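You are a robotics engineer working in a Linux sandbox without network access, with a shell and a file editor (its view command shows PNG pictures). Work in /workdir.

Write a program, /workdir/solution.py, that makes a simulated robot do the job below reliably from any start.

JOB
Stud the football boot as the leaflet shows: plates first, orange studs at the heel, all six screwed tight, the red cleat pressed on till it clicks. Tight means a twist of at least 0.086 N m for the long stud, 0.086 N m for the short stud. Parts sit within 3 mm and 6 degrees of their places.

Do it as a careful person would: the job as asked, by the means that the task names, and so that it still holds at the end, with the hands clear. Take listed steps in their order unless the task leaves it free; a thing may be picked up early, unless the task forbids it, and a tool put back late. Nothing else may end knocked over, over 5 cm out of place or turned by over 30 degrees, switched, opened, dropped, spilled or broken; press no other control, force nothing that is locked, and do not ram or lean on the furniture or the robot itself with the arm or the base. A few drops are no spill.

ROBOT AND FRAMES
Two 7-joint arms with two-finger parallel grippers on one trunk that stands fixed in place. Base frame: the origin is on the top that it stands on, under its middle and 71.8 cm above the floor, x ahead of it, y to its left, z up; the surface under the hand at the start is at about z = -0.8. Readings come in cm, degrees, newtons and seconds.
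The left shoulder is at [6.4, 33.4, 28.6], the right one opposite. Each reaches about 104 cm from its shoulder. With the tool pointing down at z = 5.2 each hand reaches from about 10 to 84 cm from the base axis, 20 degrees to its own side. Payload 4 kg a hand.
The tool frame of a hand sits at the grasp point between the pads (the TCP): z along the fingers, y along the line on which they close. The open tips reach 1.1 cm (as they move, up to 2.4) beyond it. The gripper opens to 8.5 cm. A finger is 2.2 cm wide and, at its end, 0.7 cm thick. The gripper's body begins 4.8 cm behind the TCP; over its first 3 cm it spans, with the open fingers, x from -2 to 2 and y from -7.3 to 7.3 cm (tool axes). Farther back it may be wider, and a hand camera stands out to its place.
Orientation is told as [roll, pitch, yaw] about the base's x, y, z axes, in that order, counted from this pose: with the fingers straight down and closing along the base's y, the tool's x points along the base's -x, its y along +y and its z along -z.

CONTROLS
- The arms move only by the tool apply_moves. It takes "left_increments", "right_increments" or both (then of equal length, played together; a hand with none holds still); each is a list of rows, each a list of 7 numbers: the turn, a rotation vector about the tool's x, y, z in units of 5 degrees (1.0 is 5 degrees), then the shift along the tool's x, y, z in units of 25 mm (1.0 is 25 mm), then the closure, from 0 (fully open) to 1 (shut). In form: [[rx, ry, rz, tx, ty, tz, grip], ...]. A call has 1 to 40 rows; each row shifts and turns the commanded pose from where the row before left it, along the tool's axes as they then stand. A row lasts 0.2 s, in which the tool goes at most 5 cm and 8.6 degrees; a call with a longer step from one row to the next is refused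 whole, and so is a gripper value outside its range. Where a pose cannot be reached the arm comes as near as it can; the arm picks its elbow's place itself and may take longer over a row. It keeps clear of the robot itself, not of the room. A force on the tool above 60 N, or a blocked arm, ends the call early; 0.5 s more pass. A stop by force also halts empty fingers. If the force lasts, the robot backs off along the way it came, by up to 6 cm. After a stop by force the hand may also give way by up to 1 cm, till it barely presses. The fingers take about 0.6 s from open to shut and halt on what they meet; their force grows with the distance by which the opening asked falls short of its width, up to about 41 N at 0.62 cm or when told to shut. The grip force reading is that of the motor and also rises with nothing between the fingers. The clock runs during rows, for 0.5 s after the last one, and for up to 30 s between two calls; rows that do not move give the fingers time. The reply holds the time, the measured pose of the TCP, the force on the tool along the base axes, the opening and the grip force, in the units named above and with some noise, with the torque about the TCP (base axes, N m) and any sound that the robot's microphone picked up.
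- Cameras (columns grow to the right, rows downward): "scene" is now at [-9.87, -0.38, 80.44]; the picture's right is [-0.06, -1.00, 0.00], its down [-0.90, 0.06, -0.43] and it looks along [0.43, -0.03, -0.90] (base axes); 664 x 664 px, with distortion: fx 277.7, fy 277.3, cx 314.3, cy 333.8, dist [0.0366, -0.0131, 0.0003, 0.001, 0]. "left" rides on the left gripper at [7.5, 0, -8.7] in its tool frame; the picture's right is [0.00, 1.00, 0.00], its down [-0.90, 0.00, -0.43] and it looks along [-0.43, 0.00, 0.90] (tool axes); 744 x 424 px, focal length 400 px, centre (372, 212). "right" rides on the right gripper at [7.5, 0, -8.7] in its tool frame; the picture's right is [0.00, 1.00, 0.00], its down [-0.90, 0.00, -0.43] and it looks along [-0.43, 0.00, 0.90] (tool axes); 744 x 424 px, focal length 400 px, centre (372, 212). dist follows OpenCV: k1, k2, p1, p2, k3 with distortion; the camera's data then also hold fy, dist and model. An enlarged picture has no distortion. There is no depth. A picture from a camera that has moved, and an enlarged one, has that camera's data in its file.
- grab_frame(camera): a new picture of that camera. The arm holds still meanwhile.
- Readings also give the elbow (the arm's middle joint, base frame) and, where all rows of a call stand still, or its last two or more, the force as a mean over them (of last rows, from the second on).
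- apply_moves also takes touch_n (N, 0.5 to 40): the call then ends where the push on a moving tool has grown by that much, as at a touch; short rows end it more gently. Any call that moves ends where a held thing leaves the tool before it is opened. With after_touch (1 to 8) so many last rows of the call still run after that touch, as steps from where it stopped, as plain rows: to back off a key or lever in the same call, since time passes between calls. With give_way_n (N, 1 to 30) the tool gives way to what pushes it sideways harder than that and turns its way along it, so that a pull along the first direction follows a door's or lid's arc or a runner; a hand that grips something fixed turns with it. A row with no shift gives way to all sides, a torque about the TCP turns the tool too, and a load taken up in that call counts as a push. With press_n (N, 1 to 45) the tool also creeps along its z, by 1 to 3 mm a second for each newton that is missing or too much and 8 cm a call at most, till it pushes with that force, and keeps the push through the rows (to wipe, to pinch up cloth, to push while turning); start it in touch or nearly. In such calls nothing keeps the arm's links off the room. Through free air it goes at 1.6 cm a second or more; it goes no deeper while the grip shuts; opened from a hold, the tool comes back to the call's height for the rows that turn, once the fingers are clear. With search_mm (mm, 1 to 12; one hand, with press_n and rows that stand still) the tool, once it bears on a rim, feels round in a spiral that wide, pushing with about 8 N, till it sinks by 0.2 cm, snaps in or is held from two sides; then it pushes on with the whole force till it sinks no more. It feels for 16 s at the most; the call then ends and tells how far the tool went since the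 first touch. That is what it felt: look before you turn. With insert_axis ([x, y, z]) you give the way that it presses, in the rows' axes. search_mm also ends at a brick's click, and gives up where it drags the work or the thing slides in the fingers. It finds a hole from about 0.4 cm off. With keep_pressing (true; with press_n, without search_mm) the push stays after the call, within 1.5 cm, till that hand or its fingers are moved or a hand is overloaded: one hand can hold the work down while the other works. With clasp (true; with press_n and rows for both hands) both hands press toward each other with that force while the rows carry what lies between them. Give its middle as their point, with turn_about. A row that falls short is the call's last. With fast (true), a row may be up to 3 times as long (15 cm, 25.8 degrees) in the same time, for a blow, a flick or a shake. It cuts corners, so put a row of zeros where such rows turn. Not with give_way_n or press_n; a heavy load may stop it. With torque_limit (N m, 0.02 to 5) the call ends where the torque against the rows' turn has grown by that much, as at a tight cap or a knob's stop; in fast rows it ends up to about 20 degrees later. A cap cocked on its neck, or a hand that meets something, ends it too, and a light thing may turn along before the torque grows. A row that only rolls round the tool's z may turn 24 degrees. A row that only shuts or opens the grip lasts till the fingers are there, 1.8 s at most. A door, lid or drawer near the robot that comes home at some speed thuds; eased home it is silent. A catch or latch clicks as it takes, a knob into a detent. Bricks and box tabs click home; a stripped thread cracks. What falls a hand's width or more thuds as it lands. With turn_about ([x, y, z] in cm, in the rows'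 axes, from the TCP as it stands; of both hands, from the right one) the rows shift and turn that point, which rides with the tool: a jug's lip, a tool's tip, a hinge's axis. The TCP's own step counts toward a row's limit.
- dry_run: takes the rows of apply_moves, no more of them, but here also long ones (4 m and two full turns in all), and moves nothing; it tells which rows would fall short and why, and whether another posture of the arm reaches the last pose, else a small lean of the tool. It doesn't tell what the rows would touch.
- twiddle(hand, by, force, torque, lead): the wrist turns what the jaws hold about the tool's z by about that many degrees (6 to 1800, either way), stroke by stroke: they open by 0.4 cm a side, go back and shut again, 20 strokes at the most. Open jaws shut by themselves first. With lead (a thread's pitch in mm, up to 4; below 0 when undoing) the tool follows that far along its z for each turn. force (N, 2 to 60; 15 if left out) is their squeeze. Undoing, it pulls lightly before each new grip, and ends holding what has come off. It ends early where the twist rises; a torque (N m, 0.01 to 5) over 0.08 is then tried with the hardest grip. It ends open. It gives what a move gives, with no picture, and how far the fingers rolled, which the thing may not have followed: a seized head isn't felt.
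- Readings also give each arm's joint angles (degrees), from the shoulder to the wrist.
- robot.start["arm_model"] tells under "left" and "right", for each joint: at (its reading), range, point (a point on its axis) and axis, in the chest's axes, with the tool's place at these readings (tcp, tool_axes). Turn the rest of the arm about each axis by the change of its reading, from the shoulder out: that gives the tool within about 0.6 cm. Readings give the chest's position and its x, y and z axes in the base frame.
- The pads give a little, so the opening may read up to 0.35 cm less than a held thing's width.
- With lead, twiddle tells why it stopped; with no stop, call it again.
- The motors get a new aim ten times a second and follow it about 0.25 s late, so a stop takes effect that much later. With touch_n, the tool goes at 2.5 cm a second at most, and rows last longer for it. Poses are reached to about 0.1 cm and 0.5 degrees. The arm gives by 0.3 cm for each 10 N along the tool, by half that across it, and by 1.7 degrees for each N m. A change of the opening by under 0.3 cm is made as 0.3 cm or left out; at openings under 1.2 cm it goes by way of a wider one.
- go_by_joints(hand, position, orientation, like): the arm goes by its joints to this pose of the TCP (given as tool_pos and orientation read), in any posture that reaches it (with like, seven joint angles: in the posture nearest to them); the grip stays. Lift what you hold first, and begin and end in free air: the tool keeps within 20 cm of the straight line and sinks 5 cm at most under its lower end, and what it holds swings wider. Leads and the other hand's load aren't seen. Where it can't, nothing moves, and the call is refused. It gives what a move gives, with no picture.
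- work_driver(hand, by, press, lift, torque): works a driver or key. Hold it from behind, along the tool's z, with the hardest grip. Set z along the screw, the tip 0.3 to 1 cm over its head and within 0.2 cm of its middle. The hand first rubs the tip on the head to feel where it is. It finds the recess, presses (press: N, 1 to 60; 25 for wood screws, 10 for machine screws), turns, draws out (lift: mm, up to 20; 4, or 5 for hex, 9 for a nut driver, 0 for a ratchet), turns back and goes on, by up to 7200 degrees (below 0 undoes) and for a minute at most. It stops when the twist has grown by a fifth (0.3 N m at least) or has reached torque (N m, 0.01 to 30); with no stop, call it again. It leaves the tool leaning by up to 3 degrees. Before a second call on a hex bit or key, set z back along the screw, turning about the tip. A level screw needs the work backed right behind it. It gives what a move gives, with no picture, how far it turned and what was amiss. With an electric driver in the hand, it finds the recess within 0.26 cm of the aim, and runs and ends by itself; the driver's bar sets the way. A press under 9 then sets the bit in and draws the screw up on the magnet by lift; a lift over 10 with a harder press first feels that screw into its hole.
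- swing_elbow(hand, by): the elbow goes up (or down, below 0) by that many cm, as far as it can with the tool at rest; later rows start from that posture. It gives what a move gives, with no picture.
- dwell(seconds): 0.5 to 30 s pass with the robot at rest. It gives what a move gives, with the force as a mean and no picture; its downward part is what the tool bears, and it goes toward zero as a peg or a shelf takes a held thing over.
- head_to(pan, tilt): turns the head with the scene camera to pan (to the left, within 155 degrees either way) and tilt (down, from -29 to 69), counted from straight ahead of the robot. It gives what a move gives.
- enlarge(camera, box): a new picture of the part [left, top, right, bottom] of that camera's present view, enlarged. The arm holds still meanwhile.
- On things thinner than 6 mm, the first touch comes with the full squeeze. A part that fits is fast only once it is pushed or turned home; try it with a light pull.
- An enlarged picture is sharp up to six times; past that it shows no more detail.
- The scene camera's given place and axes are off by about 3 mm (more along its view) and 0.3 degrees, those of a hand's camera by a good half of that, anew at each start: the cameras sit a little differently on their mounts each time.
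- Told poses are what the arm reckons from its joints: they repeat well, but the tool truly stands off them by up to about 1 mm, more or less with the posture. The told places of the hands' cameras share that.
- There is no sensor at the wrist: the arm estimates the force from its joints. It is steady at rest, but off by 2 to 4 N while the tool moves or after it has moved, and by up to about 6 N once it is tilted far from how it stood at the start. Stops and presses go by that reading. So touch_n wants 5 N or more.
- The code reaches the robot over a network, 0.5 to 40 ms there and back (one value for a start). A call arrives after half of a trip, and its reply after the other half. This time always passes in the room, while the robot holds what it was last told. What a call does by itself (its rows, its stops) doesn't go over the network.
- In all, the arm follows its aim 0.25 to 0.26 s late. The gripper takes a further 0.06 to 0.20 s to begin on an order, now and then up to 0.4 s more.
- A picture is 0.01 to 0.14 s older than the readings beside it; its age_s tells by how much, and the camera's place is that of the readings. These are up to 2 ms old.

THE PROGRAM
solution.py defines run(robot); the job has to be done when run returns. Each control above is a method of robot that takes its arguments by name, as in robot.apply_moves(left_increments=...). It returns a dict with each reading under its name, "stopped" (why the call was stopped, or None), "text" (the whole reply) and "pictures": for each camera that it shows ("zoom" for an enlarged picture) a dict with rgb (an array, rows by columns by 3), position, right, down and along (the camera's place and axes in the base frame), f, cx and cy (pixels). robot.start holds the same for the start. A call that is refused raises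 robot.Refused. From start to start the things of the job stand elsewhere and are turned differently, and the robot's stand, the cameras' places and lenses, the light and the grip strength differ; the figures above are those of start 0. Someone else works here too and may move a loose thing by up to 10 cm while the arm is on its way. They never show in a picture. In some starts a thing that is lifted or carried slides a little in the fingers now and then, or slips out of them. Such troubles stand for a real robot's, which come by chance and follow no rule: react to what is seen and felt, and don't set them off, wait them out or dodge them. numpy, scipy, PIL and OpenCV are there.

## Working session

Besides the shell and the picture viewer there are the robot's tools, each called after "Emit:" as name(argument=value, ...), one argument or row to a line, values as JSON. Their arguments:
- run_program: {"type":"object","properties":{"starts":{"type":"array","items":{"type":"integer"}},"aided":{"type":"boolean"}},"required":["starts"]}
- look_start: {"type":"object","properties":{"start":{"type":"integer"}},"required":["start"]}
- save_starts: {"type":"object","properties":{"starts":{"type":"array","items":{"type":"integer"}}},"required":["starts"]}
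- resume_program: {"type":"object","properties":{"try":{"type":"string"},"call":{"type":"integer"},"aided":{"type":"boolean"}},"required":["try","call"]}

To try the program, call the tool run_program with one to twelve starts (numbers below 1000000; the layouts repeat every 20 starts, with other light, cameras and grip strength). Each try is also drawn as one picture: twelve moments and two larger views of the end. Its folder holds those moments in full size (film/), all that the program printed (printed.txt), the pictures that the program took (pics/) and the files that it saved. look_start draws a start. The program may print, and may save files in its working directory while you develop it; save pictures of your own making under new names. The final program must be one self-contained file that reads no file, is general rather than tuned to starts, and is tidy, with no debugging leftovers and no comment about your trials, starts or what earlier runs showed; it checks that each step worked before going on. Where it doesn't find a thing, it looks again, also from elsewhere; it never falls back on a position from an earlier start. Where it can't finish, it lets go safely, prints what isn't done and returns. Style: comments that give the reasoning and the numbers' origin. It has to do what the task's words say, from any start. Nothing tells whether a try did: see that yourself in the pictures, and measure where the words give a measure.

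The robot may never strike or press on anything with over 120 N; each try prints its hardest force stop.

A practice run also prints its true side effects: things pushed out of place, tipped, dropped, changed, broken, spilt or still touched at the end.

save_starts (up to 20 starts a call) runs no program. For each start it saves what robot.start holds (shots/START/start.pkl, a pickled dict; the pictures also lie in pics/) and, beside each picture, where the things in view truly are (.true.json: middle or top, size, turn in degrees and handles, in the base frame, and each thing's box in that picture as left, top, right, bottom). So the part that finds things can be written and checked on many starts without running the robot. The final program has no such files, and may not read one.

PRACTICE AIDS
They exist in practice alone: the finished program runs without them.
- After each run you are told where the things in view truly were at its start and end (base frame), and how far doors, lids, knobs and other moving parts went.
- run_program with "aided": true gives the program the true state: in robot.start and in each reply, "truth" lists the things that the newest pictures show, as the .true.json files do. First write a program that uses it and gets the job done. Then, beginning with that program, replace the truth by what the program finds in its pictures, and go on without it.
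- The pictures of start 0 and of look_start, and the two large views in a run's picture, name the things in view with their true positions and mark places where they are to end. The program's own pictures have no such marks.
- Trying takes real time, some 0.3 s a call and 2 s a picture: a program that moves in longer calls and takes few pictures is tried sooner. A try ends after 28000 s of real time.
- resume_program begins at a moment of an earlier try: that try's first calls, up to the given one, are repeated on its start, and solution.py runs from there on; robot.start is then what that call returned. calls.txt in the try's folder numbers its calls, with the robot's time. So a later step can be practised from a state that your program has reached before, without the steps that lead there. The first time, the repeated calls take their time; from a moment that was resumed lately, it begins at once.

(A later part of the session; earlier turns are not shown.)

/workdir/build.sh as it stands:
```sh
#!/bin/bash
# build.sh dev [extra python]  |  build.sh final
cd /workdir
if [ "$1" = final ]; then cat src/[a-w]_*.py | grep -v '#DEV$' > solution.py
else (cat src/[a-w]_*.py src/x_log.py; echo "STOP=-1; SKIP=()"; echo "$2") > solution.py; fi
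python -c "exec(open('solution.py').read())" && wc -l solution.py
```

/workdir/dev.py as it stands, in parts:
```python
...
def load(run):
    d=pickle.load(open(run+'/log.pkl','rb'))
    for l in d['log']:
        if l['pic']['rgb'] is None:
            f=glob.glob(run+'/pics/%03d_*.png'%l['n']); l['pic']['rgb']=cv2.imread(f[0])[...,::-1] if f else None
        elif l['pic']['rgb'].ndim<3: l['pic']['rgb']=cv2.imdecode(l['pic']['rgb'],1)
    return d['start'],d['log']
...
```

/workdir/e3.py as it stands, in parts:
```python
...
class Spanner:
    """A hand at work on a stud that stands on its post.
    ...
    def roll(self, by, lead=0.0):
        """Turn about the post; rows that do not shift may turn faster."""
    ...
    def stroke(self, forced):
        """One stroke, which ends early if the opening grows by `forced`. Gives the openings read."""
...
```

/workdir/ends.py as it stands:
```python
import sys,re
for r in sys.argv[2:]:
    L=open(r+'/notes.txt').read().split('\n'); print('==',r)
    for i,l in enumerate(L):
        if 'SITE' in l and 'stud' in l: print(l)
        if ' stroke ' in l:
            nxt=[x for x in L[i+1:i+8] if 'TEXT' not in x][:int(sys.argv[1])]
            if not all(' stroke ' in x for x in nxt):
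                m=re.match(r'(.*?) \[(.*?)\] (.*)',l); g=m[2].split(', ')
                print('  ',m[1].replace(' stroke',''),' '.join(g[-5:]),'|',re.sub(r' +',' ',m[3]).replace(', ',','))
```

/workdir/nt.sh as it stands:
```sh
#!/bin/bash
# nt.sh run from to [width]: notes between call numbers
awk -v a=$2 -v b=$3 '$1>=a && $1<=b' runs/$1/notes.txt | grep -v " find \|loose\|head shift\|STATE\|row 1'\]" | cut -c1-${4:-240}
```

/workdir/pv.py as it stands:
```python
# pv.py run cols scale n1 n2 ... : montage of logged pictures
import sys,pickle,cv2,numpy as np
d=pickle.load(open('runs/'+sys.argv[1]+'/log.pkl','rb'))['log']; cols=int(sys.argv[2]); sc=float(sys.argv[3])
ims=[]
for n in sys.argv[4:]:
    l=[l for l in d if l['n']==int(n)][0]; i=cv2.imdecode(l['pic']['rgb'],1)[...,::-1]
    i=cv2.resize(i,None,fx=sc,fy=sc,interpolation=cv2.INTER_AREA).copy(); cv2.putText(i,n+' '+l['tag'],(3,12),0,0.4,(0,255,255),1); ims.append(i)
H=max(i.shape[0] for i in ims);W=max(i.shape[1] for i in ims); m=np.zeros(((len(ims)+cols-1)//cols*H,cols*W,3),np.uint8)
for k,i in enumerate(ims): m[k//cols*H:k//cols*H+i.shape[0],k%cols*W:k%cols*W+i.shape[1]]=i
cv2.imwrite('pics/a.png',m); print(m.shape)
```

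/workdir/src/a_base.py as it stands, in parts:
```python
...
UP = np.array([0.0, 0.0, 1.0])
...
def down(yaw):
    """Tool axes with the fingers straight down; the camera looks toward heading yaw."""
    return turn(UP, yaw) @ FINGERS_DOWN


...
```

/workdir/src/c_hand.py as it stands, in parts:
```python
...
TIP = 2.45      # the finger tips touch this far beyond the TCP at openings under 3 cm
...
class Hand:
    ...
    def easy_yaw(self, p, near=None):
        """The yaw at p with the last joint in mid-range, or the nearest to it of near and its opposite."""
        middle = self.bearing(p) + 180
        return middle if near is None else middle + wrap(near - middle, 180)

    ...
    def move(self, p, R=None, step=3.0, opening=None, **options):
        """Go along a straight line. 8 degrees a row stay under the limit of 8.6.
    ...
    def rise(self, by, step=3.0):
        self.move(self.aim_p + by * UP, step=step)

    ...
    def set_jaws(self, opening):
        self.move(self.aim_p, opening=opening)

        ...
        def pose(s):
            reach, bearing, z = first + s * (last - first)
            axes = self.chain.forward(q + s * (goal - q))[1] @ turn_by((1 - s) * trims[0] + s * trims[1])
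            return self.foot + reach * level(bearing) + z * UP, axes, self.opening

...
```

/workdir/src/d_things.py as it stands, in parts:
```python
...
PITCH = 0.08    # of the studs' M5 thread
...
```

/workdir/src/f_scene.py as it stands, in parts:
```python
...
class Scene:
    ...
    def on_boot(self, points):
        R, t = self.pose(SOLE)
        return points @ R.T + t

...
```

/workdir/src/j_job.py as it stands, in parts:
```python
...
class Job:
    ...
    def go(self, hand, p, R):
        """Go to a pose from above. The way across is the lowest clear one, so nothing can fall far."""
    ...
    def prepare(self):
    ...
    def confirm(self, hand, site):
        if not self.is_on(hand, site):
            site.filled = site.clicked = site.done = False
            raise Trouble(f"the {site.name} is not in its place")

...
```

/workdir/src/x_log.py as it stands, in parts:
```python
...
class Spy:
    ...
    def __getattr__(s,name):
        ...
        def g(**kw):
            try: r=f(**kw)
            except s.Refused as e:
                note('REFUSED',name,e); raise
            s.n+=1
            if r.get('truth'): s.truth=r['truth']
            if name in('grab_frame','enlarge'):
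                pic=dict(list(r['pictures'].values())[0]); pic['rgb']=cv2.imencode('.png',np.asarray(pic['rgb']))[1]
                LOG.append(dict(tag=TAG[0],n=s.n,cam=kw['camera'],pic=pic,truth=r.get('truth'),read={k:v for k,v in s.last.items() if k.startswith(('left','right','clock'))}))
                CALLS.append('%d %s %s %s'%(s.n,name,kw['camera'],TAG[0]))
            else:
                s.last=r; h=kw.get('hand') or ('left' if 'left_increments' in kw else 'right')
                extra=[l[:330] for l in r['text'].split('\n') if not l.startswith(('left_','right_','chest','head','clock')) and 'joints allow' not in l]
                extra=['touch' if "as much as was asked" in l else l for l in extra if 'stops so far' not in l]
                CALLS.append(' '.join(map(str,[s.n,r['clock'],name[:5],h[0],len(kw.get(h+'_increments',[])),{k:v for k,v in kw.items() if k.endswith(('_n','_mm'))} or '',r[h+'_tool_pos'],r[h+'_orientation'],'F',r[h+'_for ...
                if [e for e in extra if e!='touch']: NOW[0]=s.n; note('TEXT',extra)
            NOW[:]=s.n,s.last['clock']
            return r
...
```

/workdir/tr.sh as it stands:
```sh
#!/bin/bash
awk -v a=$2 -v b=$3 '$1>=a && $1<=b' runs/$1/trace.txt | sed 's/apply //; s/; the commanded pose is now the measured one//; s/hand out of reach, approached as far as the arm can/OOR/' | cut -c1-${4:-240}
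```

```bash
cd /workdir && ./nt.sh 019_start0 500 522 200; ./tr.sh 019_start0 511 518 200; echo; ./nt.sh 019_start18 1074 1120 200; ./tr.sh 019_start18 1083 1087 200; python pv.py 019_start18 2 0.7 27 241 1079 1090
```

```text
502 898s near [ 29.46 -23.44 0.74] [ 0. -0. 0.] 0.9 0.94
506 905s closed [-0.02 -0.02 -0.03] 1.68
510 911s in hand [-0.08 0.03 0.17] [26.66 -2.98 18.66] 0.83 0.87 1.68 short [26.9, -3.0, 18.8] y109.0 t1
510 911s pin [ 24.46 1.52 14.21 266.88] [ 0.03 -0.08 0. 0.27] [ 0.01 0. 0. -0.04] 0.81
515 917s settled [0.04 0.03 1.22]
516 921s touch [0.06 0.01 0.51] [-1.8 -1. 11.7]
517 921s TEXT ['heard: thud']
522 928s pin [ 24.47 1.55 14.21 267.03] [0.01 0.03 0. 0.15] [0. 0.01 0. 0.11] 0.85
522 928s is on [ 0.04 0.4 -0. ] 0.18 0.0 blue [24.3, -2.8, 14.7] y-93.0 t0
522 928s TROUBLE the second short stud on the blue plate is not in its place
511 913.1 r 4  [27.07,-3.09,18.4] [-0.2,-9.9,176.8] F [-1.5,0.9,-1.8] g 1.68 40.8 q [50,20,3,107,-10,59,-45] short [27.0,-3.1,16.5] y109.0 t0 
512 914.0 r 2  [27.16,-2.99,18.4] [-0.2,-9.9,176.8] F [-2.5,-0.1,-2.0] g 1.68 40.6 q [50,20,3,107,-10,59,-45] short [27.1,-3.0,16.5] y109.0 t0 
513 915.0 r 2  [27.22,-2.97,18.51] [-0.2,-9.9,176.8] F [-2.0,0.3,-2.1] g 1.68 41.1 q [50,20,3,107,-10,59,-45] short [27.1,-3.0,16.6] y109.0 t0 
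514 915.9 r 2  [27.21,-2.97,18.5] [-0.2,-9.9,176.8] F [-2.1,0.5,-2.2] g 1.68 40.6 q [50,20,3,107,-10,59,-45] short [27.1,-3.0,16.6] y109.0 t0 
515 916.9 r 2  [27.21,-2.97,18.5] [-0.2,-9.9,176.8] F [-2.0,0.4,-2.3] g 1.68 41.0 q [50,20,3,107,-10,59,-45] short [27.1,-3.0,16.6] y109.0 t0 
516 921.2 r 19 {'touch_n': 5} [27.23,-2.99,17.79] [-0.2,-10.0,176.8] F [-1.8,-1.0,11.7] g 1.64 40.7 q [50,21,3,107,-10,58,-44] short [27.2,-3.0,16.0] y109.0 t7 
517 922.8 r 2  [27.21,-3.03,17.74] [-0.1,-10.0,176.8] F [-1.5,0.3,-1.1] g 2.37 0.1 q [50,21,3,107,-10,58,-44] blue  [24.3,-2.8,14.7] y-93.0 t0 ['heard: thud']
518 924.1 r 4  [27.26,-2.99,20.06] [-0.1,-10.0,176.8] F [-1.0,1.8,-1.7] g 2.37 0.0 q [50,19,3,105,-10,62,-45] blue  [24.3,-2.8,14.7] y-93.0 t0 

1078 1895s closed [-0.05 0.02 0.05] 1.71
1082 1906s in hand [-0.06 -0.01 0.46] [22.81 -1.85 18.52] 0.55 0.0 1.71 short [22.7, -1.8, 19.2] y62.0 t0
1082 1906s pin [ 24.81 8.35 14.32 270.09] [-0.11 0.16 0. -0.09] [-0. -0.01 0. 0.04] 0.56
1083 1907s settled [ 0.01 -0. 1.23]
1084 1912s touch [-0.02 -0.02 0.38] [ 3. 0.4 -0.8]
1085 1912s TEXT ['heard: thud']
1090 1918s pin [ 24.86 8.32 14.32 270.43] [ 0.05 -0.02 0. 0.34] [ 0.01 -0.03 -0. 0.01] 0.59
1090 1918s is on [-0.05 0.14 0. ] 0.12 0.0 short [22.3, 3.8, 15.6] y-132.0 t0
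1090 1918s TROUBLE the first short stud on the green plate is not in its place
1099 1931s [((1.78), 1), ((0.79), 173), ((0.69), 37), ((0.47), 162)]
1099 1931s short stud [ 37.24 -27.55 0.96] 0.0 0.9 0.89
1099 1931s grasp right [ 37.24 -27.55 2.76] [ 0. -0. -1.] [ 0.1 0.99 -0. ] 19.65 2.7 {'lean': 0, 'direct': True, 't': ([0. , 0. , 2.55]), 'worth': 20.0} ((0.2354991943694154), (1.9873802910004699)) ((
1103 1938s near [ 37.3 -27.59 1.1 ] [ 0.05 -0.04 0.15] 0.53 0.87
1107 1945s closed [0.05 0.02 0.02] 1.71
1111 1953s in hand [-0.08 -0.01 -0.11] [22.87 -1.83 19.02] 0.83 0.75 1.71 short [22.9, -1.8, 18.9] y-105.0 t0
1111 1953s pin [ 24.75 8.33 14.32 270.54] [-0.16 0.16 0. 0.34] [ 0. -0.05 -0. 0. ] 0.54
1113 1956s settled [-0. 0.01 1.21]
1114 1960s touch [-0.03 -0.01 0.51] [ 2.3 -2. 14.6]
1115 1960s TEXT ['heard: thud']
1120 1967s pin [ 24.87 8.32 14.32 270.59] [ 0.12 -0.01 0. 0.05] [ 0.01 -0.01 -0. 0.03] 0.59
1120 1967s is on [-0.09 0.05 0. ] 0.1 0.0 short [22.3, 3.8, 15.6] y-132.0 t0
1120 1967s TROUBLE the first short stud on the green plate is not in its place
1083 1907.3 r 3  [22.83,-1.67,18.91] [-0.1,0.1,179.8] F [3.4,0.9,0.4] g 1.71 34.5 q [60,15,-2,113,1,52,-62] short [22.6,-1.6,17.3] y61.0 t0 
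1084 1911.7 r 19 {'touch_n': 5} [22.8,-1.69,18.06] [-0.1,0.1,179.8] F [3.0,0.4,-0.8] g 1.71 34.2 q [60,16,-2,114,1,50,-62] short [22.6,-1.7,16.4] y61.0 t0 
1085 1912.8 r 2  [22.8,-1.69,18.05] [-0.1,0.1,179.8] F [3.0,0.1,-1.7] g 2.31 0.1 q [60,16,-2,114,1,50,-62] short [22.3,3.8,15.6] y-132.0 t0 ['heard: thud']
1086 1914.1 r 4  [22.79,-1.66,20.55] [-0.2,0.2,179.8] F [3.6,0.0,-2.9] g 2.31 0.0 q [60,13,-2,112,1,55,-62] short [22.3,3.8,15.6] y-132.0 t0 
1087 1915.3 r 3  [22.78,-1.68,24.71] [-0.2,0.2,179.8] F [4.0,1.8,-2.3] g 2.31 0.0 q [60,10,-2,107,0,63,-62] short [22.3,3.8,15.6] y-132.0 t0 Traceback (most recent call last):
  File "/workdir/pv.py", line 6, in <module>
    l=[l for l in d if l['n']==int(n)][0]; i=cv2.imdecode(l['pic']['rgb'],1)[...,::-1]
      ~~~~~~~~~~~~~~~~~~~~~~~~~~~~~~~~^^^
IndexError: list index out of range
```

```bash
cd /workdir && python pv.py 019_start18 2 0.8 27 241 1082 1111
```

```text
(678, 1190, 3)
```

View /workdir/pics/a.png

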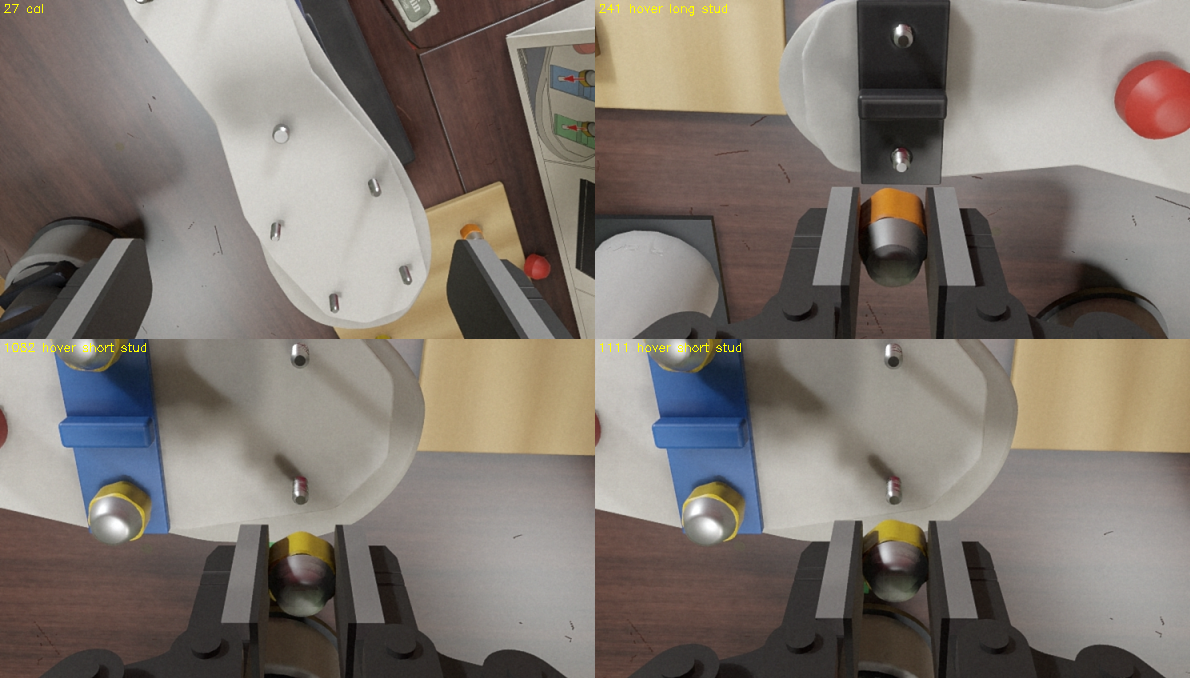

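```bash
cd /workdir && ./tr.sh 019_start18 775 790 260; echo; ./nt.sh 019_start18 700 780 200 | tail -8; echo; for s in 1 14 19 5 11; do echo $s $(grep " pin " runs/019_start$s/notes.txt | sed 's/\[ */[/' | awk '{gsub(/\[/,"",$4); if(NR>1 && (($4-x)^2+($5-y)^2>0.16)) printf "%s:(%.1f,%.1f) ", $1,$4-x,$5-y; x=$4;y=$5}'); done
```

```text
775 1400.6 r 3  [22.54,3.86,17.22] [0.8,0.2,135.4] F [-8.6,-17.4,9.9] g 1.65 20.3 q [68,22,3,106,-2,53,-109] short [22.3,4.1,15.5] y-112.0 t0 
776 1401.8 r 3  [22.61,4.23,17.2] [0.2,0.1,124.2] F [-7.2,-9.9,4.2] g 1.65 20.2 q [70,22,6,106,-3,52,-119] short [22.4,4.5,15.5] y-123.0 t0 
777 1402.9 r 3  [22.57,4.23,17.22] [0.3,0.5,113.1] F [-7.7,-11.7,5.3] g 1.68 20.5 q [72,22,8,105,-4,53,-129] short [22.4,4.5,15.6] y-134.0 t0 
778 1404.5 r 2  [22.62,4.22,17.3] [0.2,0.4,113.2] F [2.6,0.1,-0.1] g 2.31 0.1 q [72,22,8,105,-4,53,-129] short [22.4,4.5,15.5] y-134.0 t0 
779 1405.4 r 2  [22.68,4.64,17.28] [-0.3,-0.2,112.8] F [-4.9,-5.0,1.3] g 2.4 3.5 q [72,22,8,106,-4,52,-129] short [22.4,4.5,15.5] y-134.0 t0 
780 1409.8 r 19  [22.69,4.39,17.28] [0.0,1.3,-112.0] F [-2.3,1.0,0.7] g 2.37 1.1 q [48,24,-24,106,12,52,-10] short [22.3,4.4,15.5] y-95.0 t0 
781 1411.1 r 2  [22.48,4.44,17.35] [-0.4,0.8,-111.8] F [-6.3,0.1,4.9] g 1.68 26.3 q [48,24,-25,105,12,52,-10] short [22.4,4.4,15.6] y-90.0 t0 
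782 1412.2 r 3  [22.49,4.38,17.36] [-0.6,0.7,-123.0] F [-7.1,-0.4,2.5] g 1.68 26.6 q [50,24,-22,106,10,52,-19] short [22.4,4.3,15.6] y-101.0 t0 
783 1413.4 r 3  [22.39,4.33,17.31] [-0.5,0.4,-134.3] F [-7.7,-1.4,5.3] g 1.65 26.9 q [52,23,-19,106,9,52,-29] short [22.2,4.3,15.5] y-111.0 t0 
784 1414.5 r 3  [22.34,4.27,17.27] [-0.6,0.4,-145.4] F [-6.5,-4.4,6.6] g 1.68 26.5 q [54,23,-16,106,8,52,-39] short [22.2,4.2,15.5] y-122.0 t0 
785 1415.7 r 3  [22.32,4.23,17.26] [-0.3,0.3,-156.7] F [-7.1,-3.7,1.1] g 1.68 26.1 q [56,23,-13,106,7,52,-49] short [22.1,4.2,15.5] y-133.0 t0 
786 1416.8 r 3  [22.42,4.2,17.26] [-0.5,0.2,-167.8] F [-6.4,-6.0,5.9] g 1.77 28.9 q [58,22,-11,106,5,51,-59] short [22.0,4.2,15.5] y-133.0 t0 
787 1418.8 r 2  [22.4,4.19,17.3] [-0.5,0.1,-167.6] F [2.4,1.8,-0.2] g 2.37 0.0 q [58,22,-11,106,5,52,-58] short [22.0,4.2,15.6] y-133.0 t0 ['heard: thud']
788 1419.7 r 2  [22.4,4.19,17.3] [-0.5,0.1,-167.6] F [2.4,1.8,-0.3] g 2.37 0.0 q [58,22,-11,106,5,52,-58] short [22.0,4.2,15.6] y-133.0 t0 
789 1420.9 r 3  [22.78,4.47,20.24] [-0.9,0.7,-168.6] F [2.1,0.5,-3.1] g 2.37 0.0 q [58,20,-11,103,4,56,-59] short [22.0,4.2,15.6] y-133.0 t0 
790 1422.0 r 3  [22.73,4.32,24.54] [-0.9,0.7,-168.6] F [3.7,1.5,-1.7] g 2.37 0.1 q [57,17,-11,99,4,64,-58] short [22.0,4.2,15.6] y-133.0 t0 

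705 1301s height 0.21 False
706 1302s TROUBLE the first short stud on the blue plate stands 2.1 mm too high
710 1306s pin [ 26.08 8.81 14.32 270.64] [ 0.01 -0.07 -0. -1.19] [ 0.01 -0.05 -0. -0.04] 0.43
710 1306s is on [-0.13 0.01 0. ] 0.87 0.53 short [23.5, 4.4, 15.6] y104.0 t0
729 1333s stroke 2340 [1.77, 1.8, 1.8, 1.77, 1.68, 1.68, 1.68, 1.68, 1.68, 1.68, 1.68, 1.68, 1.68] 17.7 [-0.76 -0.67 0.04] [ -9.7 -13.3 8.4] short [22.4, 4.1, 15.6] y0.0 t0
745 1356s stroke 2475 [1.68, 1.68, 1.65, 1.68, 1.68, 1.68, 1.68, 1.68, 1.68, 1.68, 1.68, 1.68, 1.65] 19.0 [-0.58 -0.53 0.12] [-11.4 -15.6 8.5] short [22.2, 4.6, 15.7] y-45.0 t1
761 1380s stroke 2610 [1.65, 1.65, 1.68, 1.68, 1.68, 1.68, 1.68, 1.68, 1.68, 1.68, 1.68, 1.68, 1.65] 20.4 [-0.24 -0.37 0.03] [-10.2 -15.4 8.4] short [22.4, 4.6, 15.7] y-90.0 t1
777 1403s stroke 2745 [1.68, 1.68, 1.65, 1.68, 1.68, 1.68, 1.68, 1.68, 1.68, 1.68, 1.65, 1.65, 1.68] 20.5 [-0.1 -0.15 -0.06] [ -7.7 -11.7 5.3] short [22.4, 4.5, 15.6] y-134.0 t0

1 51:(-0.4,-0.1) 1088:(-0.3,-0.6) 1155:(-1.4,0.6) 1161:(1.5,-1.4) 1167:(0.1,-2.6)
14 43:(-0.4,-0.2) 50:(-0.2,-0.4) 1071:(-0.9,-1.5) 1364:(-0.1,-1.0)
19 47:(0.3,-0.4) 49:(0.4,0.4) 52:(-0.3,-0.4) 896:(-0.5,-0.4) 1330:(-0.6,-0.9) 1621:(0.0,-0.5)
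5 55:(-0.0,-0.4) 943:(0.3,-0.3) 1219:(-0.7,-0.8)
11 783:(-0.4,-0.2) 983:(0.4,-0.1) 1220:(-0.6,-0.7) 1510:(-0.1,-1.0)
```

```bash
cd /workdir && ./tr.sh 019_start3 540 586 140 | sed 's/q \[.*\] short/ /'; echo; ./tr.sh 019_start18 711 720 200; echo; ./nt.sh 019_start1 1088 1170 200
```

```text
540 1001.4 r 25  [17.05,1.3,18.05] [0.1,-0.2,117.1] F [2.5,-1.1,-0.2] g 1.75 23.4   [17.0,1.3,15.9] y105.0 t
541 1003.3 r 2  [17.05,1.3,18.06] [0.2,-0.2,117.1] F [1.7,-0.7,0.0] g 2.35 0.0   [17.0,1.3,15.9] y105.0 t0 
542 1005.2 r 7  [17.06,1.29,18.09] [0.3,-0.1,176.4] F [0.6,-0.4,-1.0] g 2.35 0.1   [17.0,1.3,15.9] y105.0 t0 
543 1006.3 r 3  [16.74,1.35,17.73] [0.2,0.0,176.7] F [0.9,-0.4,-1.0] g 2.35 0.0   [17.0,1.3,15.9] y105.0 t0 
544 1008.8 r 10  [16.89,1.02,17.67] [-0.3,0.0,-115.9] F [1.8,-0.8,-1.2] g 2.35 0.1   [17.0,1.3,15.9] y105.0 t0
545 1010.5 r 2  [16.92,1.0,17.68] [-0.2,-0.1,-115.9] F [1.7,-1.0,-1.3] g 1.8 23.6   [17.0,1.3,15.9] y105.0 t0 
546 1014.8 r 19  [16.93,1.61,17.64] [0.1,-0.2,109.1] F [3.7,0.2,-2.5] g 1.8 23.2   [17.0,1.3,15.8] y-30.0 t0
547 1015.9 r 2  [16.9,1.59,17.79] [0.1,-0.2,109.2] F [2.0,-1.1,-2.2] g 2.4 0.1   [17.0,1.3,15.8] y-30.0 t0 
548 1016.8 r 2  [16.9,1.6,17.64] [0.1,-0.2,109.2] F [1.8,-1.4,-1.6] g 2.4 0.1   [17.0,1.3,15.8] y-30.0 t0 
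549 1021.1 r 19  [16.87,1.04,17.67] [0.2,-0.2,-116.0] F [1.1,-1.5,0.2] g 2.4 0.0   [17.0,1.3,15.8] y-30.0 t0 
550 1022.8 r 2  [16.9,1.03,17.68] [0.2,-0.2,-116.0] F [1.3,-1.6,0.2] g 1.8 24.2   [17.0,1.3,15.8] y-30.0 t0 
551 1027.1 r 19  [16.94,1.62,17.63] [0.0,-0.2,108.9] F [4.1,0.0,-1.2] g 1.8 23.4   [17.0,1.3,15.8] y-165.0 t
552 1028.2 r 2  [16.82,1.61,17.62] [0.0,-0.2,108.9] F [1.2,-0.8,-0.7] g 2.4 0.1   [17.0,1.3,15.8] y-165.0 t0
553 1029.1 r 2  [16.82,1.61,17.62] [0.0,-0.2,108.9] F [1.2,-0.8,-0.6] g 2.4 0.0   [17.0,1.3,15.8] y-165.0 t0
554 1033.5 r 19  [16.8,1.04,17.64] [0.2,-0.2,-116.1] F [1.2,-0.4,-1.2] g 2.4 0.0   [17.0,1.3,15.8] y-165.0 t0 
555 1035.1 r 2  [16.9,1.0,17.64] [0.2,-0.2,-116.3] F [4.2,-0.6,-1.1] g 1.8 24.1   [17.0,1.3,15.8] y-165.0 t0 
556 1039.4 r 19  [16.94,1.64,17.6] [-0.1,-0.1,108.6] F [4.1,1.2,-2.0] g 1.8 23.8   [17.0,1.3,15.8] y59.0 t0 
557 1040.9 r 2  [16.94,1.65,17.6] [-0.1,-0.1,108.5] F [0.5,-1.5,-2.0] g 2.4 0.0   [17.0,1.3,15.8] y59.0 t0 
558 1041.8 r 2  [16.83,1.55,17.64] [0.0,0.2,109.0] F [1.2,-1.1,-1.8] g 2.4 0.0   [17.0,1.3,15.8] y59.0 t0 
559 1046.1 r 19  [16.72,0.98,17.61] [0.1,-0.2,-115.8] F [1.5,0.0,-1.8] g 2.4 0.0   [17.0,1.3,15.8] y59.0 t0 
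560 1047.4 r 2  [16.84,0.93,17.61] [0.2,-0.2,-115.9] F [3.1,-1.8,-1.4] g 1.8 27.1   [17.0,1.3,15.8] y59.0 t0 
561 1051.8 r 19  [16.9,1.73,17.58] [-0.2,0.2,108.9] F [3.2,4.4,0.2] g 1.8 28.1   [17.0,1.3,15.7] y-77.0 t0 
562 1053.3 r 2  [16.9,1.73,17.57] [-0.1,0.2,108.8] F [0.2,-0.2,0.2] g 2.4 0.0   [17.0,1.3,15.7] y-77.0 t0 
563 1054.2 r 2  [16.77,1.48,17.55] [-0.1,0.2,109.3] F [0.8,0.3,-0.2] g 2.4 0.1   [17.0,1.3,15.7] y-77.0 t0 
564 1058.5 r 19  [16.64,0.97,17.6] [0.1,-0.2,-115.8] F [1.5,0.0,-1.1] g 2.4 0.0   [17.0,1.3,15.7] y-77.0 t0 
565 1060.3 r 2  [16.82,0.9,17.59] [0.3,-0.2,-116.0] F [3.9,-2.0,-0.9] g 1.8 23.9   [17.0,1.3,15.7] y-77.0 t0 
566 1064.6 r 19  [16.86,1.77,17.58] [-0.3,0.0,109.1] F [4.4,2.1,0.0] g 1.8 23.4   [17.0,1.3,15.7] y148.0 t0 
567 1066.2 r 2  [16.86,1.78,17.58] [-0.2,-0.1,109.0] F [0.7,-1.7,0.1] g 2.4 0.1   [17.0,1.3,15.7] y148.0 t0 
568 1067.1 r 2  [16.73,1.5,17.58] [-0.2,-0.1,109.0] F [1.5,-0.4,-0.5] g 2.4 0.0   [17.0,1.3,15.7] y148.0 t0 
569 1071.4 r 19  [16.69,0.95,17.57] [0.2,-0.1,-115.9] F [-0.5,-0.9,-2.2] g 2.4 0.1   [17.0,1.3,15.7] y148.0 t
570 1072.5 r 2  [16.83,0.86,17.57] [0.1,-0.1,-116.1] F [3.5,-1.2,-2.1] g 1.8 27.4   [17.0,1.3,15.7] y147.0 t0
571 1076.8 r 19  [16.86,1.76,17.53] [-0.2,-0.1,109.1] F [4.6,5.0,-1.3] g 1.8 27.1   [17.0,1.3,15.7] y12.0 t0
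572 1078.3 r 2  [16.87,1.76,17.53] [-0.2,-0.1,109.1] F [-0.3,-0.6,-1.3] g 2.4 0.1   [17.0,1.3,15.7] y12.0 t0
573 1079.2 r 2  [16.67,1.5,17.56] [-0.1,0.3,109.1] F [0.2,-1.1,-1.0] g 2.4 0.1   [17.0,1.3,15.7] y12.0 t0 
574 1083.5 r 19  [16.66,0.91,17.47] [0.0,-0.4,-115.8] F [2.3,-1.0,-1.7] g 2.4 0.0   [17.0,1.3,15.7] y14.0 t0 
575 1084.9 r 2  [16.79,0.85,17.49] [0.1,-0.4,-116.1] F [6.0,-0.8,-1.5] g 1.8 27.2   [17.0,1.3,15.7] y14.0 t0 
576 1089.3 r 19  [16.83,1.78,17.46] [-0.3,-0.4,109.1] F [4.5,6.0,-1.5] g 1.8 28.1   [17.0,1.3,15.6] y-121.0 
577 1091.0 r 2  [16.83,1.78,17.46] [-0.1,-0.4,109.0] F [-0.2,-1.8,-1.5] g 2.4 0.0   [17.0,1.3,15.6] y-121.0 
578 1091.9 r 2  [16.72,1.38,17.42] [0.0,0.1,109.0] F [-0.2,-0.4,-1.4] g 2.4 0.0   [17.0,1.3,15.6] y-121.0 t0
579 1096.2 r 19  [16.68,0.89,17.49] [0.1,-0.4,-115.9] F [1.6,-1.7,-0.8] g 2.4 0.1   [17.0,1.3,15.6] y-117.0 t
580 1097.3 r 2  [16.79,0.79,17.5] [0.2,-0.4,-116.1] F [4.4,-1.3,-0.7] g 1.8 28.0   [17.0,1.3,15.6] y-117.0 t0
581 1101.6 r 19  [16.81,1.83,17.46] [-0.3,-0.2,109.0] F [5.2,7.8,-0.8] g 1.8 23.8   [17.0,1.3,15.6] y108.0 t
582 1103.2 r 2  [16.82,1.83,17.46] [-0.3,-0.2,108.8] F [1.9,-0.4,-0.8] g 2.33 0.0   [17.0,1.3,15.6] y108.0 t
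583 1104.1 r 2  [16.84,1.38,17.46] [0.3,0.1,109.3] F [2.4,0.0,-0.8] g 2.33 0.0   [17.0,1.3,15.6] y108.0 t0 
584 1108.4 r 19  [16.73,0.76,17.44] [0.0,-0.6,-115.8] F [2.2,0.0,-2.3] g 2.33 0.1   [17.0,1.3,15.6] y108.0 t0
585 1109.5 r 2  [16.75,0.76,17.45] [0.2,-0.7,-115.9] F [2.5,-3.2,-1.2] g 1.8 27.1   [17.0,1.3,15.6] y108.0 t0
586 1110.6 r 3  [16.65,0.81,17.45] [0.1,-0.6,-127.0] F [-0.6,-2.7,0.2] g 1.8 27.1   [17.0,1.3,15.6] y97.0 t0 

711 1307.8 r 2  [24.86,4.44,24.64] [0.1,0.1,-178.0] F [1.7,-0.9,-1.2] g 2.4 0.0 q [56,19,-10,96,4,66,-65] short [23.5,4.4,15.6] y104.0 t0 
712 1310.4 r 10  [23.33,4.38,24.61] [0.0,-0.1,-115.0] F [3.1,2.1,-0.5] g 2.4 0.1 q [48,19,-23,96,8,66,-8] short [23.5,4.4,15.6] y104.0 t0 
713 1311.5 r 3  [23.37,4.4,20.05] [0.0,-0.1,-115.1] F [1.8,1.4,0.1] g 2.4 0.2 q [48,22,-22,101,10,58,-10] short [23.5,4.4,15.6] y104.0 t0 
714 1313.5 r 7  [23.29,4.39,20.03] [0.2,-0.1,-179.6] F [2.8,0.9,-1.5] g 2.4 0.1 q [59,21,-8,102,3,58,-68] short [23.5,4.4,15.6] y104.0 t0 
715 1315.6 r 8  [23.05,4.45,17.2] [0.2,-0.1,-179.5] F [3.8,1.2,-1.3] g 2.4 0.0 q [60,23,-8,104,4,53,-69] short [23.5,4.4,15.6] y104.0 t0 
716 1318.2 r 10  [23.26,4.09,17.28] [0.0,0.0,-111.7] F [2.4,0.4,-2.0] g 2.4 0.2 q [47,25,-24,105,12,53,-9] short [23.5,4.4,15.6] y104.0 t0 
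717 1319.5 r 2  [23.31,4.02,17.32] [-0.1,-0.3,-111.7] F [4.7,-1.8,1.8] g 1.77 19.5 q [47,25,-24,104,12,54,-9] short [23.4,4.4,15.6] y104.0 t0 
718 1320.7 r 3  [23.16,4.03,17.31] [0.0,-0.1,-122.9] F [1.0,-3.2,4.7] g 1.8 20.7 q [49,24,-22,105,11,53,-18] short [23.3,4.3,15.6] y96.0 t0 
719 1321.8 r 3  [23.06,4.07,17.3] [0.1,-0.2,-134.4] F [1.5,-2.3,-0.7] g 1.8 20.8 q [51,24,-19,105,9,53,-29] short [23.1,4.2,15.6] y91.0 t0 
720 1322.9 r 3  [23.06,4.11,17.29] [0.1,-0.4,-145.8] F [2.1,-1.6,2.4] g 1.77 20.3 q [53,24,-16,105,8,53,-38] short [23.0,4.2,15.6] y89.0 t0 

1088 1874s pin [ 23.21 3.94 14.37 276.3 ] [-0.25 -0.56 -0. -0.99] [ 0.03 -0. -0. 0.07] 0.8
1088 1874s is on [-0.06 -0.02 -0. ] 0.79 0.59 short [22.3, -6.3, 15.6] y152.0 t0
1094 1886s height 0.16 False
1095 1887s SITE second short stud on the green plate
1105 1903s [((1.7), 91), ((1.7), 90), ((1.13), 80), ((1.13), 80)]
1105 1903s short stud [ 38.49 -31.66 0.1 ] 90.35 0.8 0.98
1105 1903s grasp right [ 38.34 -32.44 1.98] [ 0.06 0.34 -0.94] [-0.17 -0.92 -0.35] 7.9 2.7 {'lean': 70, 'direct': False, 't': ([1.88, 0. , 1.53]), 'worth': (8.737390800244974), 'rest': 0, 'set_lean': 
1109 1921s near [ 38.53 -31.64 0.2 ] [0.04 0.02 0.1 ] 0.8 0.94
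1113 1928s closed [ 0.08 -0. 0.05] 1.63
1121 1947s set down [0.08 0.01 0.22] 1.63
1134 1971s [((1.82), 0), ((0.86), 174), ((0.55), 49), ((0.51), 53)]
1134 1971s short stud [ 28.96 -23.99 0.94] 0.0 0.9 0.87
1134 1971s grasp right [ 29.13 -23.92 2.85] [-0.16 -0.07 -0.98] [ 0.91 0.38 -0.17] 18.54 2.7 {'lean': -10, 'direct': True, 't': ([-0.18, 0. , 2.65]), 'worth': 19.0} ((0.17381459996826465), (5.42670988
1138 1979s near [ 28.97 -23.99 0.96] [ 0. -0. 0.01] 0.89 0.92
1142 1986s closed [-0.08 -0.05 0. ] 1.73
1146 1992s in hand [-0.06 -0.01 -0.07] [26.14 -6.24 19.05] 0.79 0.83 1.73 short [26.2, -6.3, 19.1] y-55.0 t0
1146 1992s pin [ 23.23 3.93 14.37 276. ] [-0.02 0.41 -0. 0.76] [ 0. -0.01 -0. 0. ] 0.71
1148 1994s settled [-0. 0.02 1.18]
1150 2000s touch [-0.01 0.01 0.69] [-0.5 0.5 -0.7]
1151 2000s TEXT ['the right tool went since the first touch: [0.0, -0.01, -0.1]']
1151 2017s search [-0. 0.01 0.57] [ 6.4 -4.3 2.4]
1155 2020s in hand [-0.06 -0.03 0.28] [25.77 -5.62 18.54] 0.74 0.91 1.73 short [25.9, -5.6, 18.7] y-60.0 t9
1155 2020s pin [ 21.87 4.52 14.37 275.49] [-1.36 0.59 0. -0.51] [-0. 0.01 0. -0. ] 0.34
1161 2027s in hand [ 0.04 -0.01 0.05] [26.01 -6.88 19.01] 0.7 0.82 1.73 short [26.2, -6.9, 19.2] y-64.0 t9
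1161 2027s pin [ 23.37 3.11 14.37 271.3 ] [-0.29 0.1 -0. -0.73] [-0. -0. 0. -0.] 0.2
1167 2034s in hand [-0. 0. -0.05] [26.06 -7.66 19.02] 0.68 0.83 1.73 short [26.2, -7.7, 19.2] y-64.0 t9
1167 2034s pin [ 23.52 0.48 14.37 271.51] [-0.1 -1.75 0. -0.61] [ 0.04 -0.01 -0. 0.09] 0.82
1169 2036s in hand [ 0.04 -0.01 -0.08] [25.93 -9.43 19.15] 0.72 0.84 1.73 short [26.0, -9.5, 19.2] y-64.0 t9
1169 2036s pin [ 23.56 0.5 14.37 271.63] [0.05 0.01 0. 0.12] [ 0.03 -0.02 -0. 0.07] 0.81
```

```bash
cd /workdir && ./tr.sh 019_start18 686 696 150 | sed 's/q \[.*\] short/ /';echo; ./tr.sh 019_start18 721 749 150 | sed 's/q \[.*\] short/ /'; python - <<'EOF'
import pickle
d=pickle.load(open('/workdir/runs/019_start18/log.pkl','rb'))['log']
for l in d:
    if l['n'] in (710,) or 790<l['n']<797:
        print(l['n'],[t for t in l['truth'] if t['name']=='football boot' or 'short' in t['name'] and t['centre'][2]>10])
EOF
```

```text
686 1271.5 r 2  [23.58,4.89,17.38] [-0.1,0.0,114.2] F [2.6,-0.1,-1.6] g 2.4 0.1   [23.6,4.5,15.7] y137.0 t0 
687 1275.8 r 19  [23.57,4.37,17.36] [-0.1,0.0,-110.6] F [3.0,1.3,-0.8] g 2.4 0.1   [23.6,4.5,15.7] y137.0 t0 
688 1277.7 r 2  [23.6,4.36,17.35] [-0.1,0.0,-110.6] F [2.1,1.0,-0.9] g 1.65 20.8   [23.6,4.5,15.7] y137.0 t0 
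689 1278.8 r 3  [23.57,4.36,17.35] [0.0,0.1,-121.9] F [4.8,1.1,-1.8] g 1.65 20.8   [23.6,4.5,15.6] y126.0 t0 
690 1279.9 r 3  [23.54,4.37,17.35] [0.2,0.1,-132.7] F [4.8,-1.6,-1.9] g 1.68 21.0   [23.6,4.5,15.6] y116.0 t0 
691 1281.1 r 3  [23.52,4.36,17.33] [0.1,0.2,-144.2] F [6.7,-1.5,1.5] g 1.68 22.1   [23.5,4.4,15.6] y107.0 t0 
692 1282.2 r 3  [23.44,4.35,17.34] [0.3,-0.1,-155.5] F [4.9,-3.1,-2.4] g 1.77 23.1   [23.5,4.4,15.6] y104.0 t0 
693 1283.8 r 2  [23.42,4.34,17.34] [0.3,-0.1,-155.5] F [1.7,0.2,-2.1] g 2.37 0.1   [23.5,4.4,15.6] y104.0 t0 
694 1284.7 r 2  [23.42,4.34,17.34] [0.3,-0.1,-155.5] F [1.7,0.1,-2.1] g 2.37 0.2   [23.5,4.4,15.6] y104.0 t0 
695 1285.8 r 3  [23.41,4.52,20.34] [-0.1,0.1,-155.5] F [2.2,0.0,-0.1] g 2.37 0.0   [23.5,4.4,15.6] y104.0 t0 
696 1287.0 r 3  [23.39,4.48,24.71] [-0.1,0.1,-155.5] F [2.5,0.7,-2.2] g 2.37 0.1   [23.5,4.4,15.6] y104.0 t0 

721 1324.1 r 3  [23.08,4.11,17.3] [0.1,-0.2,-157.0] F [0.9,-2.7,3.4] g 1.68 18.5   [22.9,4.1,15.6] y91.0 t0 
722 1325.2 r 3  [22.98,4.05,17.31] [0.5,-0.3,-168.3] F [2.3,-7.8,5.0] g 1.68 17.9   [22.8,4.0,15.6] y81.0 t0 
723 1326.3 r 3  [22.92,4.01,17.29] [0.6,-0.5,-179.5] F [0.8,-6.9,0.5] g 1.68 18.0   [22.7,4.0,15.6] y70.0 t0 
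724 1327.5 r 3  [22.88,3.98,17.34] [0.9,-0.2,169.3] F [-1.2,-11.3,0.6] g 1.68 17.6   [22.6,4.0,15.6] y59.0 t0 
725 1328.6 r 3  [22.78,3.95,17.3] [1.0,-0.1,158.4] F [-2.0,-10.7,2.5] g 1.68 17.7   [22.6,4.0,15.6] y47.0 t0 
726 1329.8 r 3  [22.73,3.92,17.3] [1.1,0.1,146.7] F [-2.5,-13.9,2.4] g 1.68 17.2   [22.5,4.0,15.6] y35.0 t0 
727 1330.9 r 3  [22.64,3.93,17.28] [1.3,0.4,135.8] F [-6.2,-13.9,5.1] g 1.68 17.5   [22.5,4.0,15.6] y24.0 t0 
728 1332.1 r 3  [22.56,3.98,17.28] [1.6,0.4,124.6] F [-7.9,-16.5,6.8] g 1.68 17.0   [22.4,4.1,15.6] y12.0 t0 
729 1333.2 r 3  [22.56,3.99,17.31] [1.4,0.5,113.1] F [-9.7,-13.3,8.4] g 1.68 17.7   [22.4,4.1,15.6] y0.0 t0 
730 1335.2 r 2  [22.36,4.02,17.36] [1.3,0.5,113.0] F [1.1,-0.3,-0.6] g 2.31 0.0   [22.3,4.1,15.6] y0.0 t0 
731 1336.1 r 2  [22.77,4.43,17.32] [0.6,0.1,113.2] F [-7.3,-7.1,4.7] g 2.49 5.0   [22.4,4.1,15.6] y1.0 t0 
732 1340.5 r 19  [22.8,4.29,17.34] [-0.1,0.3,-111.6] F [-6.8,0.7,0.0] g 2.43 3.5   [22.3,4.1,15.6] y82.0 t0 
733 1342.3 r 2  [22.72,4.31,17.44] [-0.6,0.4,-111.7] F [-9.2,0.2,4.9] g 1.68 18.6   [22.5,3.9,15.8] y90.0 t1 
734 1343.4 r 3  [22.75,4.22,17.43] [-0.5,-0.1,-122.8] F [-9.6,-1.4,3.8] g 1.68 18.4   [22.4,3.9,15.8] y80.0 t1 
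735 1344.6 r 3  [22.66,4.13,17.33] [-0.5,-0.4,-133.6] F [-6.5,-3.2,3.2] g 1.65 18.5   [22.2,3.8,15.7] y69.0 t0 
736 1345.7 r 3  [22.64,4.08,17.28] [-0.2,-0.5,-145.1] F [-6.3,-3.6,3.3] g 1.68 18.6   [22.1,3.8,15.6] y58.0 t0 
737 1346.9 r 3  [22.68,4.01,17.27] [0.1,-0.4,-156.4] F [-5.0,-5.2,3.3] g 1.68 18.7   [22.1,3.8,15.6] y47.0 t0 
738 1348.0 r 3  [22.73,3.9,17.27] [0.3,-0.5,-167.5] F [-6.0,-8.8,4.7] g 1.68 18.6   [22.0,3.8,15.6] y36.0 t0 
739 1349.1 r 3  [22.73,3.76,17.25] [0.8,-0.4,-178.9] F [-4.0,-13.3,3.4] g 1.68 18.9   [22.0,3.8,15.6] y25.0 t0 
740 1350.3 r 3  [22.61,3.73,17.26] [0.9,-0.4,169.8] F [-5.8,-14.5,5.9] g 1.68 18.4   [21.8,3.9,15.6] y14.0 t0 
741 1351.4 r 3  [22.72,4.18,17.25] [0.4,-0.2,158.8] F [-3.7,-8.7,3.7] g 1.68 18.2   [22.0,4.5,15.6] y3.0 t0 
742 1352.5 r 3  [22.61,4.04,17.26] [1.0,0.0,147.5] F [-5.2,-10.2,3.9] g 1.68 18.4   [21.9,4.4,15.6] y-9.0 t0 
743 1353.7 r 3  [22.49,3.98,17.29] [1.3,0.2,136.2] F [-9.0,-14.5,4.9] g 1.68 18.3   [21.9,4.5,15.6] y-21.0 t0 
744 1354.8 r 3  [22.53,4.0,17.38] [1.3,0.2,125.0] F [-11.8,-15.2,7.2] g 1.68 18.0   [22.1,4.5,15.7] y-33.0 t1 
745 1356.0 r 3  [22.54,4.04,17.4] [1.3,0.4,113.8] F [-11.4,-15.6,8.5] g 1.65 19.0   [22.2,4.6,15.7] y-45.0 t1 
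746 1358.9 r 2  [22.0,4.02,17.31] [1.1,0.3,114.4] F [0.5,1.0,-1.2] g 2.28 0.1   [21.8,4.6,15.6] y-44.0 t0 
747 1360.4 r 2  [22.84,4.55,17.45] [0.6,-0.1,112.7] F [-9.1,-6.6,4.9] g 2.19 6.7   [22.5,4.5,15.8] y-46.0 t3 
748 1364.7 r 19  [23.19,4.3,17.32] [-0.1,0.7,-112.4] F [-1.5,-0.5,3.3] g 2.37 0.0   [22.7,4.0,15.6] y45.0 t0 
749 1366.1 r 2  [22.92,4.44,17.34] [-0.3,0.6,-112.1] F [-4.8,2.1,0.6] g 1.65 20.6   [22.7,4.0,15.6] y45.0 t0 
710 [{'name': 'football boot', 'centre': [26.1, 7.6, 7.6], 'size': [25.4, 12.0, 16.2], 'yaw': -89.0, 'tilt': 0, 'foot_top_z': [-0.5, 15.7]}, {'name': 'short stud', 'centre': [23.5, 4.4, 15.6], 'size': [1.8, 1.8, 1.5], 'yaw': 104.0, 'tilt': 0, 'foot_top_z': [14.9, 16.4]}]
794 [{'name': 'football boot', 'centre': [24.7, 7.4, 7.6], 'size': [25.4, 12.0, 16.2], 'yaw': -90.0, 'tilt': 0, 'foot_top_z': [-0.5, 15.7]}, {'name': 'short stud', 'centre': [22.0, 4.2, 15.6], 'size': [1.8, 1.8, 1.5], 'yaw': -133.0, 'tilt': 0, 'foot_top_z': [14.9, 16.4]}]
```

```bash
cd /workdir && sed -n 717,719p runs/019_start18/calls.txt | cut -c1-400; cat st.py; ls runs/019_start18; grep -n "STATE" runs/019_start18/notes.txt | awk -F'[: ]' '$2>680 && $2<720'; python ends.py 1 runs/019_start{1,14,18,19} | cut -c1-200 | head -40
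```

```text
717 1319.5 s apply_moves
718 1320.7 s apply_moves
719 1321.8 s apply_moves
import sys,pickle,base64
print("STATE=%r"%base64.b64encode(pickle.load(open(sys.argv[1]+'/states.pkl','rb'))[int(sys.argv[2])]))
calls.txt
film
film.png
log.pkl
notes.txt
pics
printed.txt
solution.py
states.pkl
trace.txt
243:695 1286s STATE is_on
248:706 1302s STATE fit
249:706 1302s STATE is_on
== runs/019_start1
206 372s SITE first long stud on the black plate
   310 571s 2160 1.68 1.68 1.68 1.68 1.76 | 24.3 [0.02 0.02 0.23] [-0.2 1.6 -0.2] long [20.9,11.7,15.9] y-121.0 t0
324 592s SITE second long stud on the black plate
   454 824s 2194 1.63 1.63 1.68 1.73 | 30.2 [0.06 0.06 0.22] [ 0.1 0.5 -1.3] long [24.8,12.2,15.9] y-30.0 t0
469 849s SITE first short stud on the blue plate
   628 1131s 2250 1.68 1.68 1.68 1.68 1.76 | 29.9 [-0.38 -0.09 0.08] [-0.8 6.4 -0.7] short [21.2,-0.2,15.6] y-116.0 t0
642 1151s SITE second short stud on the blue plate
   811 1444s 2216 1.68 1.68 1.68 1.68 1.76 | 31.5 [0.48 0.13 0.1 ] [ 3. -4.6 0.4] short [26.6,0.2,15.6] y-41.0 t0
825 1464s SITE first short stud on the green plate
   1081 1867s 2315 1.68 1.68 1.68 1.73 1.76 | 25.3 [-0.18 -0.58 -0.01] [ -1.3 -10. 2.6] short [22.3,-6.2,15.6] y152.0 t0
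1095 1887s SITE second short stud on the green plate
   1375 2358s 2290 1.68 1.68 1.76 | 25.2 [ 0.07 -0.36 -0.02] [ 1.3 -11.6 -0.8] short [25.7,-9.9,15.6] y-102.0 t0
== runs/019_start14
198 364s SITE first long stud on the black plate
   302 575s 2182 1.67 1.73 1.76 | 25.8 [-0.08 0.09 0.11] [ 0.3 2. -1.9] long [26.4,14.1,16.1] y34.0 t0
318 603s SITE second long stud on the black plate
   422 807s 2182 1.67 1.67 1.76 | 25.1 [-0.05 0.06 0.16] [ 2.2 2. -0.2] long [30.4,14.1,16.1] y118.0 t0
437 832s SITE first short stud on the blue plate
   571 1089s 2228 1.81 1.81 1.73 1.67 1.76 | 26.1 [-0.4 -0.26 0.12] [-0.8 2. -0.3] short [25.3,2.0,15.8] y80.0 t0
585 1108s SITE second short stud on the blue plate
   753 1388s 2205 1.65 1.67 1.67 1.67 1.76 | 32.1 [0.46 0.05 0.06] [ 3.3 -3.3 0.1] short [30.8,1.8,15.8] y-167.0 t0
767 1408s SITE first short stud on the green plate
   1064 1849s 2570 1.67 1.76 | 25.7 [ 0.23 0.15 -0.01] [ 1. -8.6 1.2] short [24.8,-5.1,15.8] y179.0 t0
1078 1868s SITE second short stud on the green plate
   1356 2301s 2594 1.67 1.73 1.67 1.76 | 25.5 [-0.02 0.11 -0.03] [ 0.6 -15.1 3.6] short [28.0,-6.5,15.7] y156.0 t0
   1374 2326s 2630 1.81 1.73 1.73 1.81 | 22.1 [ 0.08 -0.16 -0.03] [ 1.3 -8.3 2.8] short [28.0,-6.7,15.8] y156.0 t0
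== runs/019_start18
219 396s SITE first long stud on the black plate
   326 606s 2216 1.65 1.68 1.68 1.71 1.8 | 30.1 [-0. 0.07 0.12] [ 2.1 5. -1.6] long [24.3,16.0,15.9] y-124.0 t0
   354 651s 2239 1.71 1.77 1.8 | 21.6 [-0.14 0.24 0.05] [-0.7 4.6 0.3] long [24.2,16.2,15.9] y-134.0 t0
369 676s SITE second long stud on the black plate
   512 941s 2216 1.68 1.68 1.68 1.71 1.8 | 29.7 [0.05 0.05 0.14] [ 3.4 3.6 -1.3] long [28.0,16.5,15.9] y-42.0 t0
   538 981s 2228 1.68 1.77 | 21.5 [0.02 0.03 0.05] [1. 1.6 0. ] long [28.1,16.5,15.9] y-47.0 t0
553 1008s SITE first short stud on the blue plate
   692 1282s 2205 1.65 1.65 1.68 1.68 1.77 | 23.1 [-0.2 -0.1 0.06] [ 4.9 -3.1 -2.4] short [23.5,4.4,15.6] y104.0 t0
   786 1417s 2801 1.68 1.65 1.68 1.68 1.77 | 28.9 [ 0.09 0.23 -0.03] [-6.4 -6. 5.9] short [22.0,4.2,15.5] y-133.0 t0
   802 1440s 2812 1.68 1.77 | 23.1 [ 0.08 0.06 -0. ] [ 3.1 -0.2 0.1] short [21.9,4.1,15.5] y-134.0 t0
   828 1478s 2824 1.68 1.77 | 22.5 [ 0.06 -0. 0.05] [ 5.4 -0.4 -2.2] short [21.7,4.0,15.6] y-134.0 t0
842 1499s SITE second short stud on the blue plate
```

```bash
cd /workdir && sed -i "s/'F',r\[h+'_force'\],'g'/'F',r[h+'_force'],'T',r[h+'_wrist_torque'][2],'g'/" src/x_log.py && cat > x1.py <<'EOF'
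def _run(robot):
    J=Job(robot); J.prepare(); h=J.hands[0]; site=J.scene.sites[6]
    J.confirm(h,site)
    h.set_jaws(Spanner.LOOSE); post=J.scene.on_boot(site.at)
    J.go(h, post + (TIP + 3) * UP, down(h.easy_yaw(post)))
    S=Spanner(h,J.scene,site)
    S.stroke(S.FORCED)
    h.rise(5)
    h.aim_p,h.aim_R=h.p,h.R
    S.post=S.post+5*UP; h.move(*S.pose(S.yaw,S.tips))
    for i in range(4):
        S.roll(135); S.roll(-135)
    for i in range(4):
        S.roll(135); h.set_jaws(1.25); S.roll(-135,PITCH); h.set_jaws(2.35)
EOF
./build.sh dev "$(python st.py runs/019_start18 706; cat x1.py)"
```

```text
1982 solution.py
```

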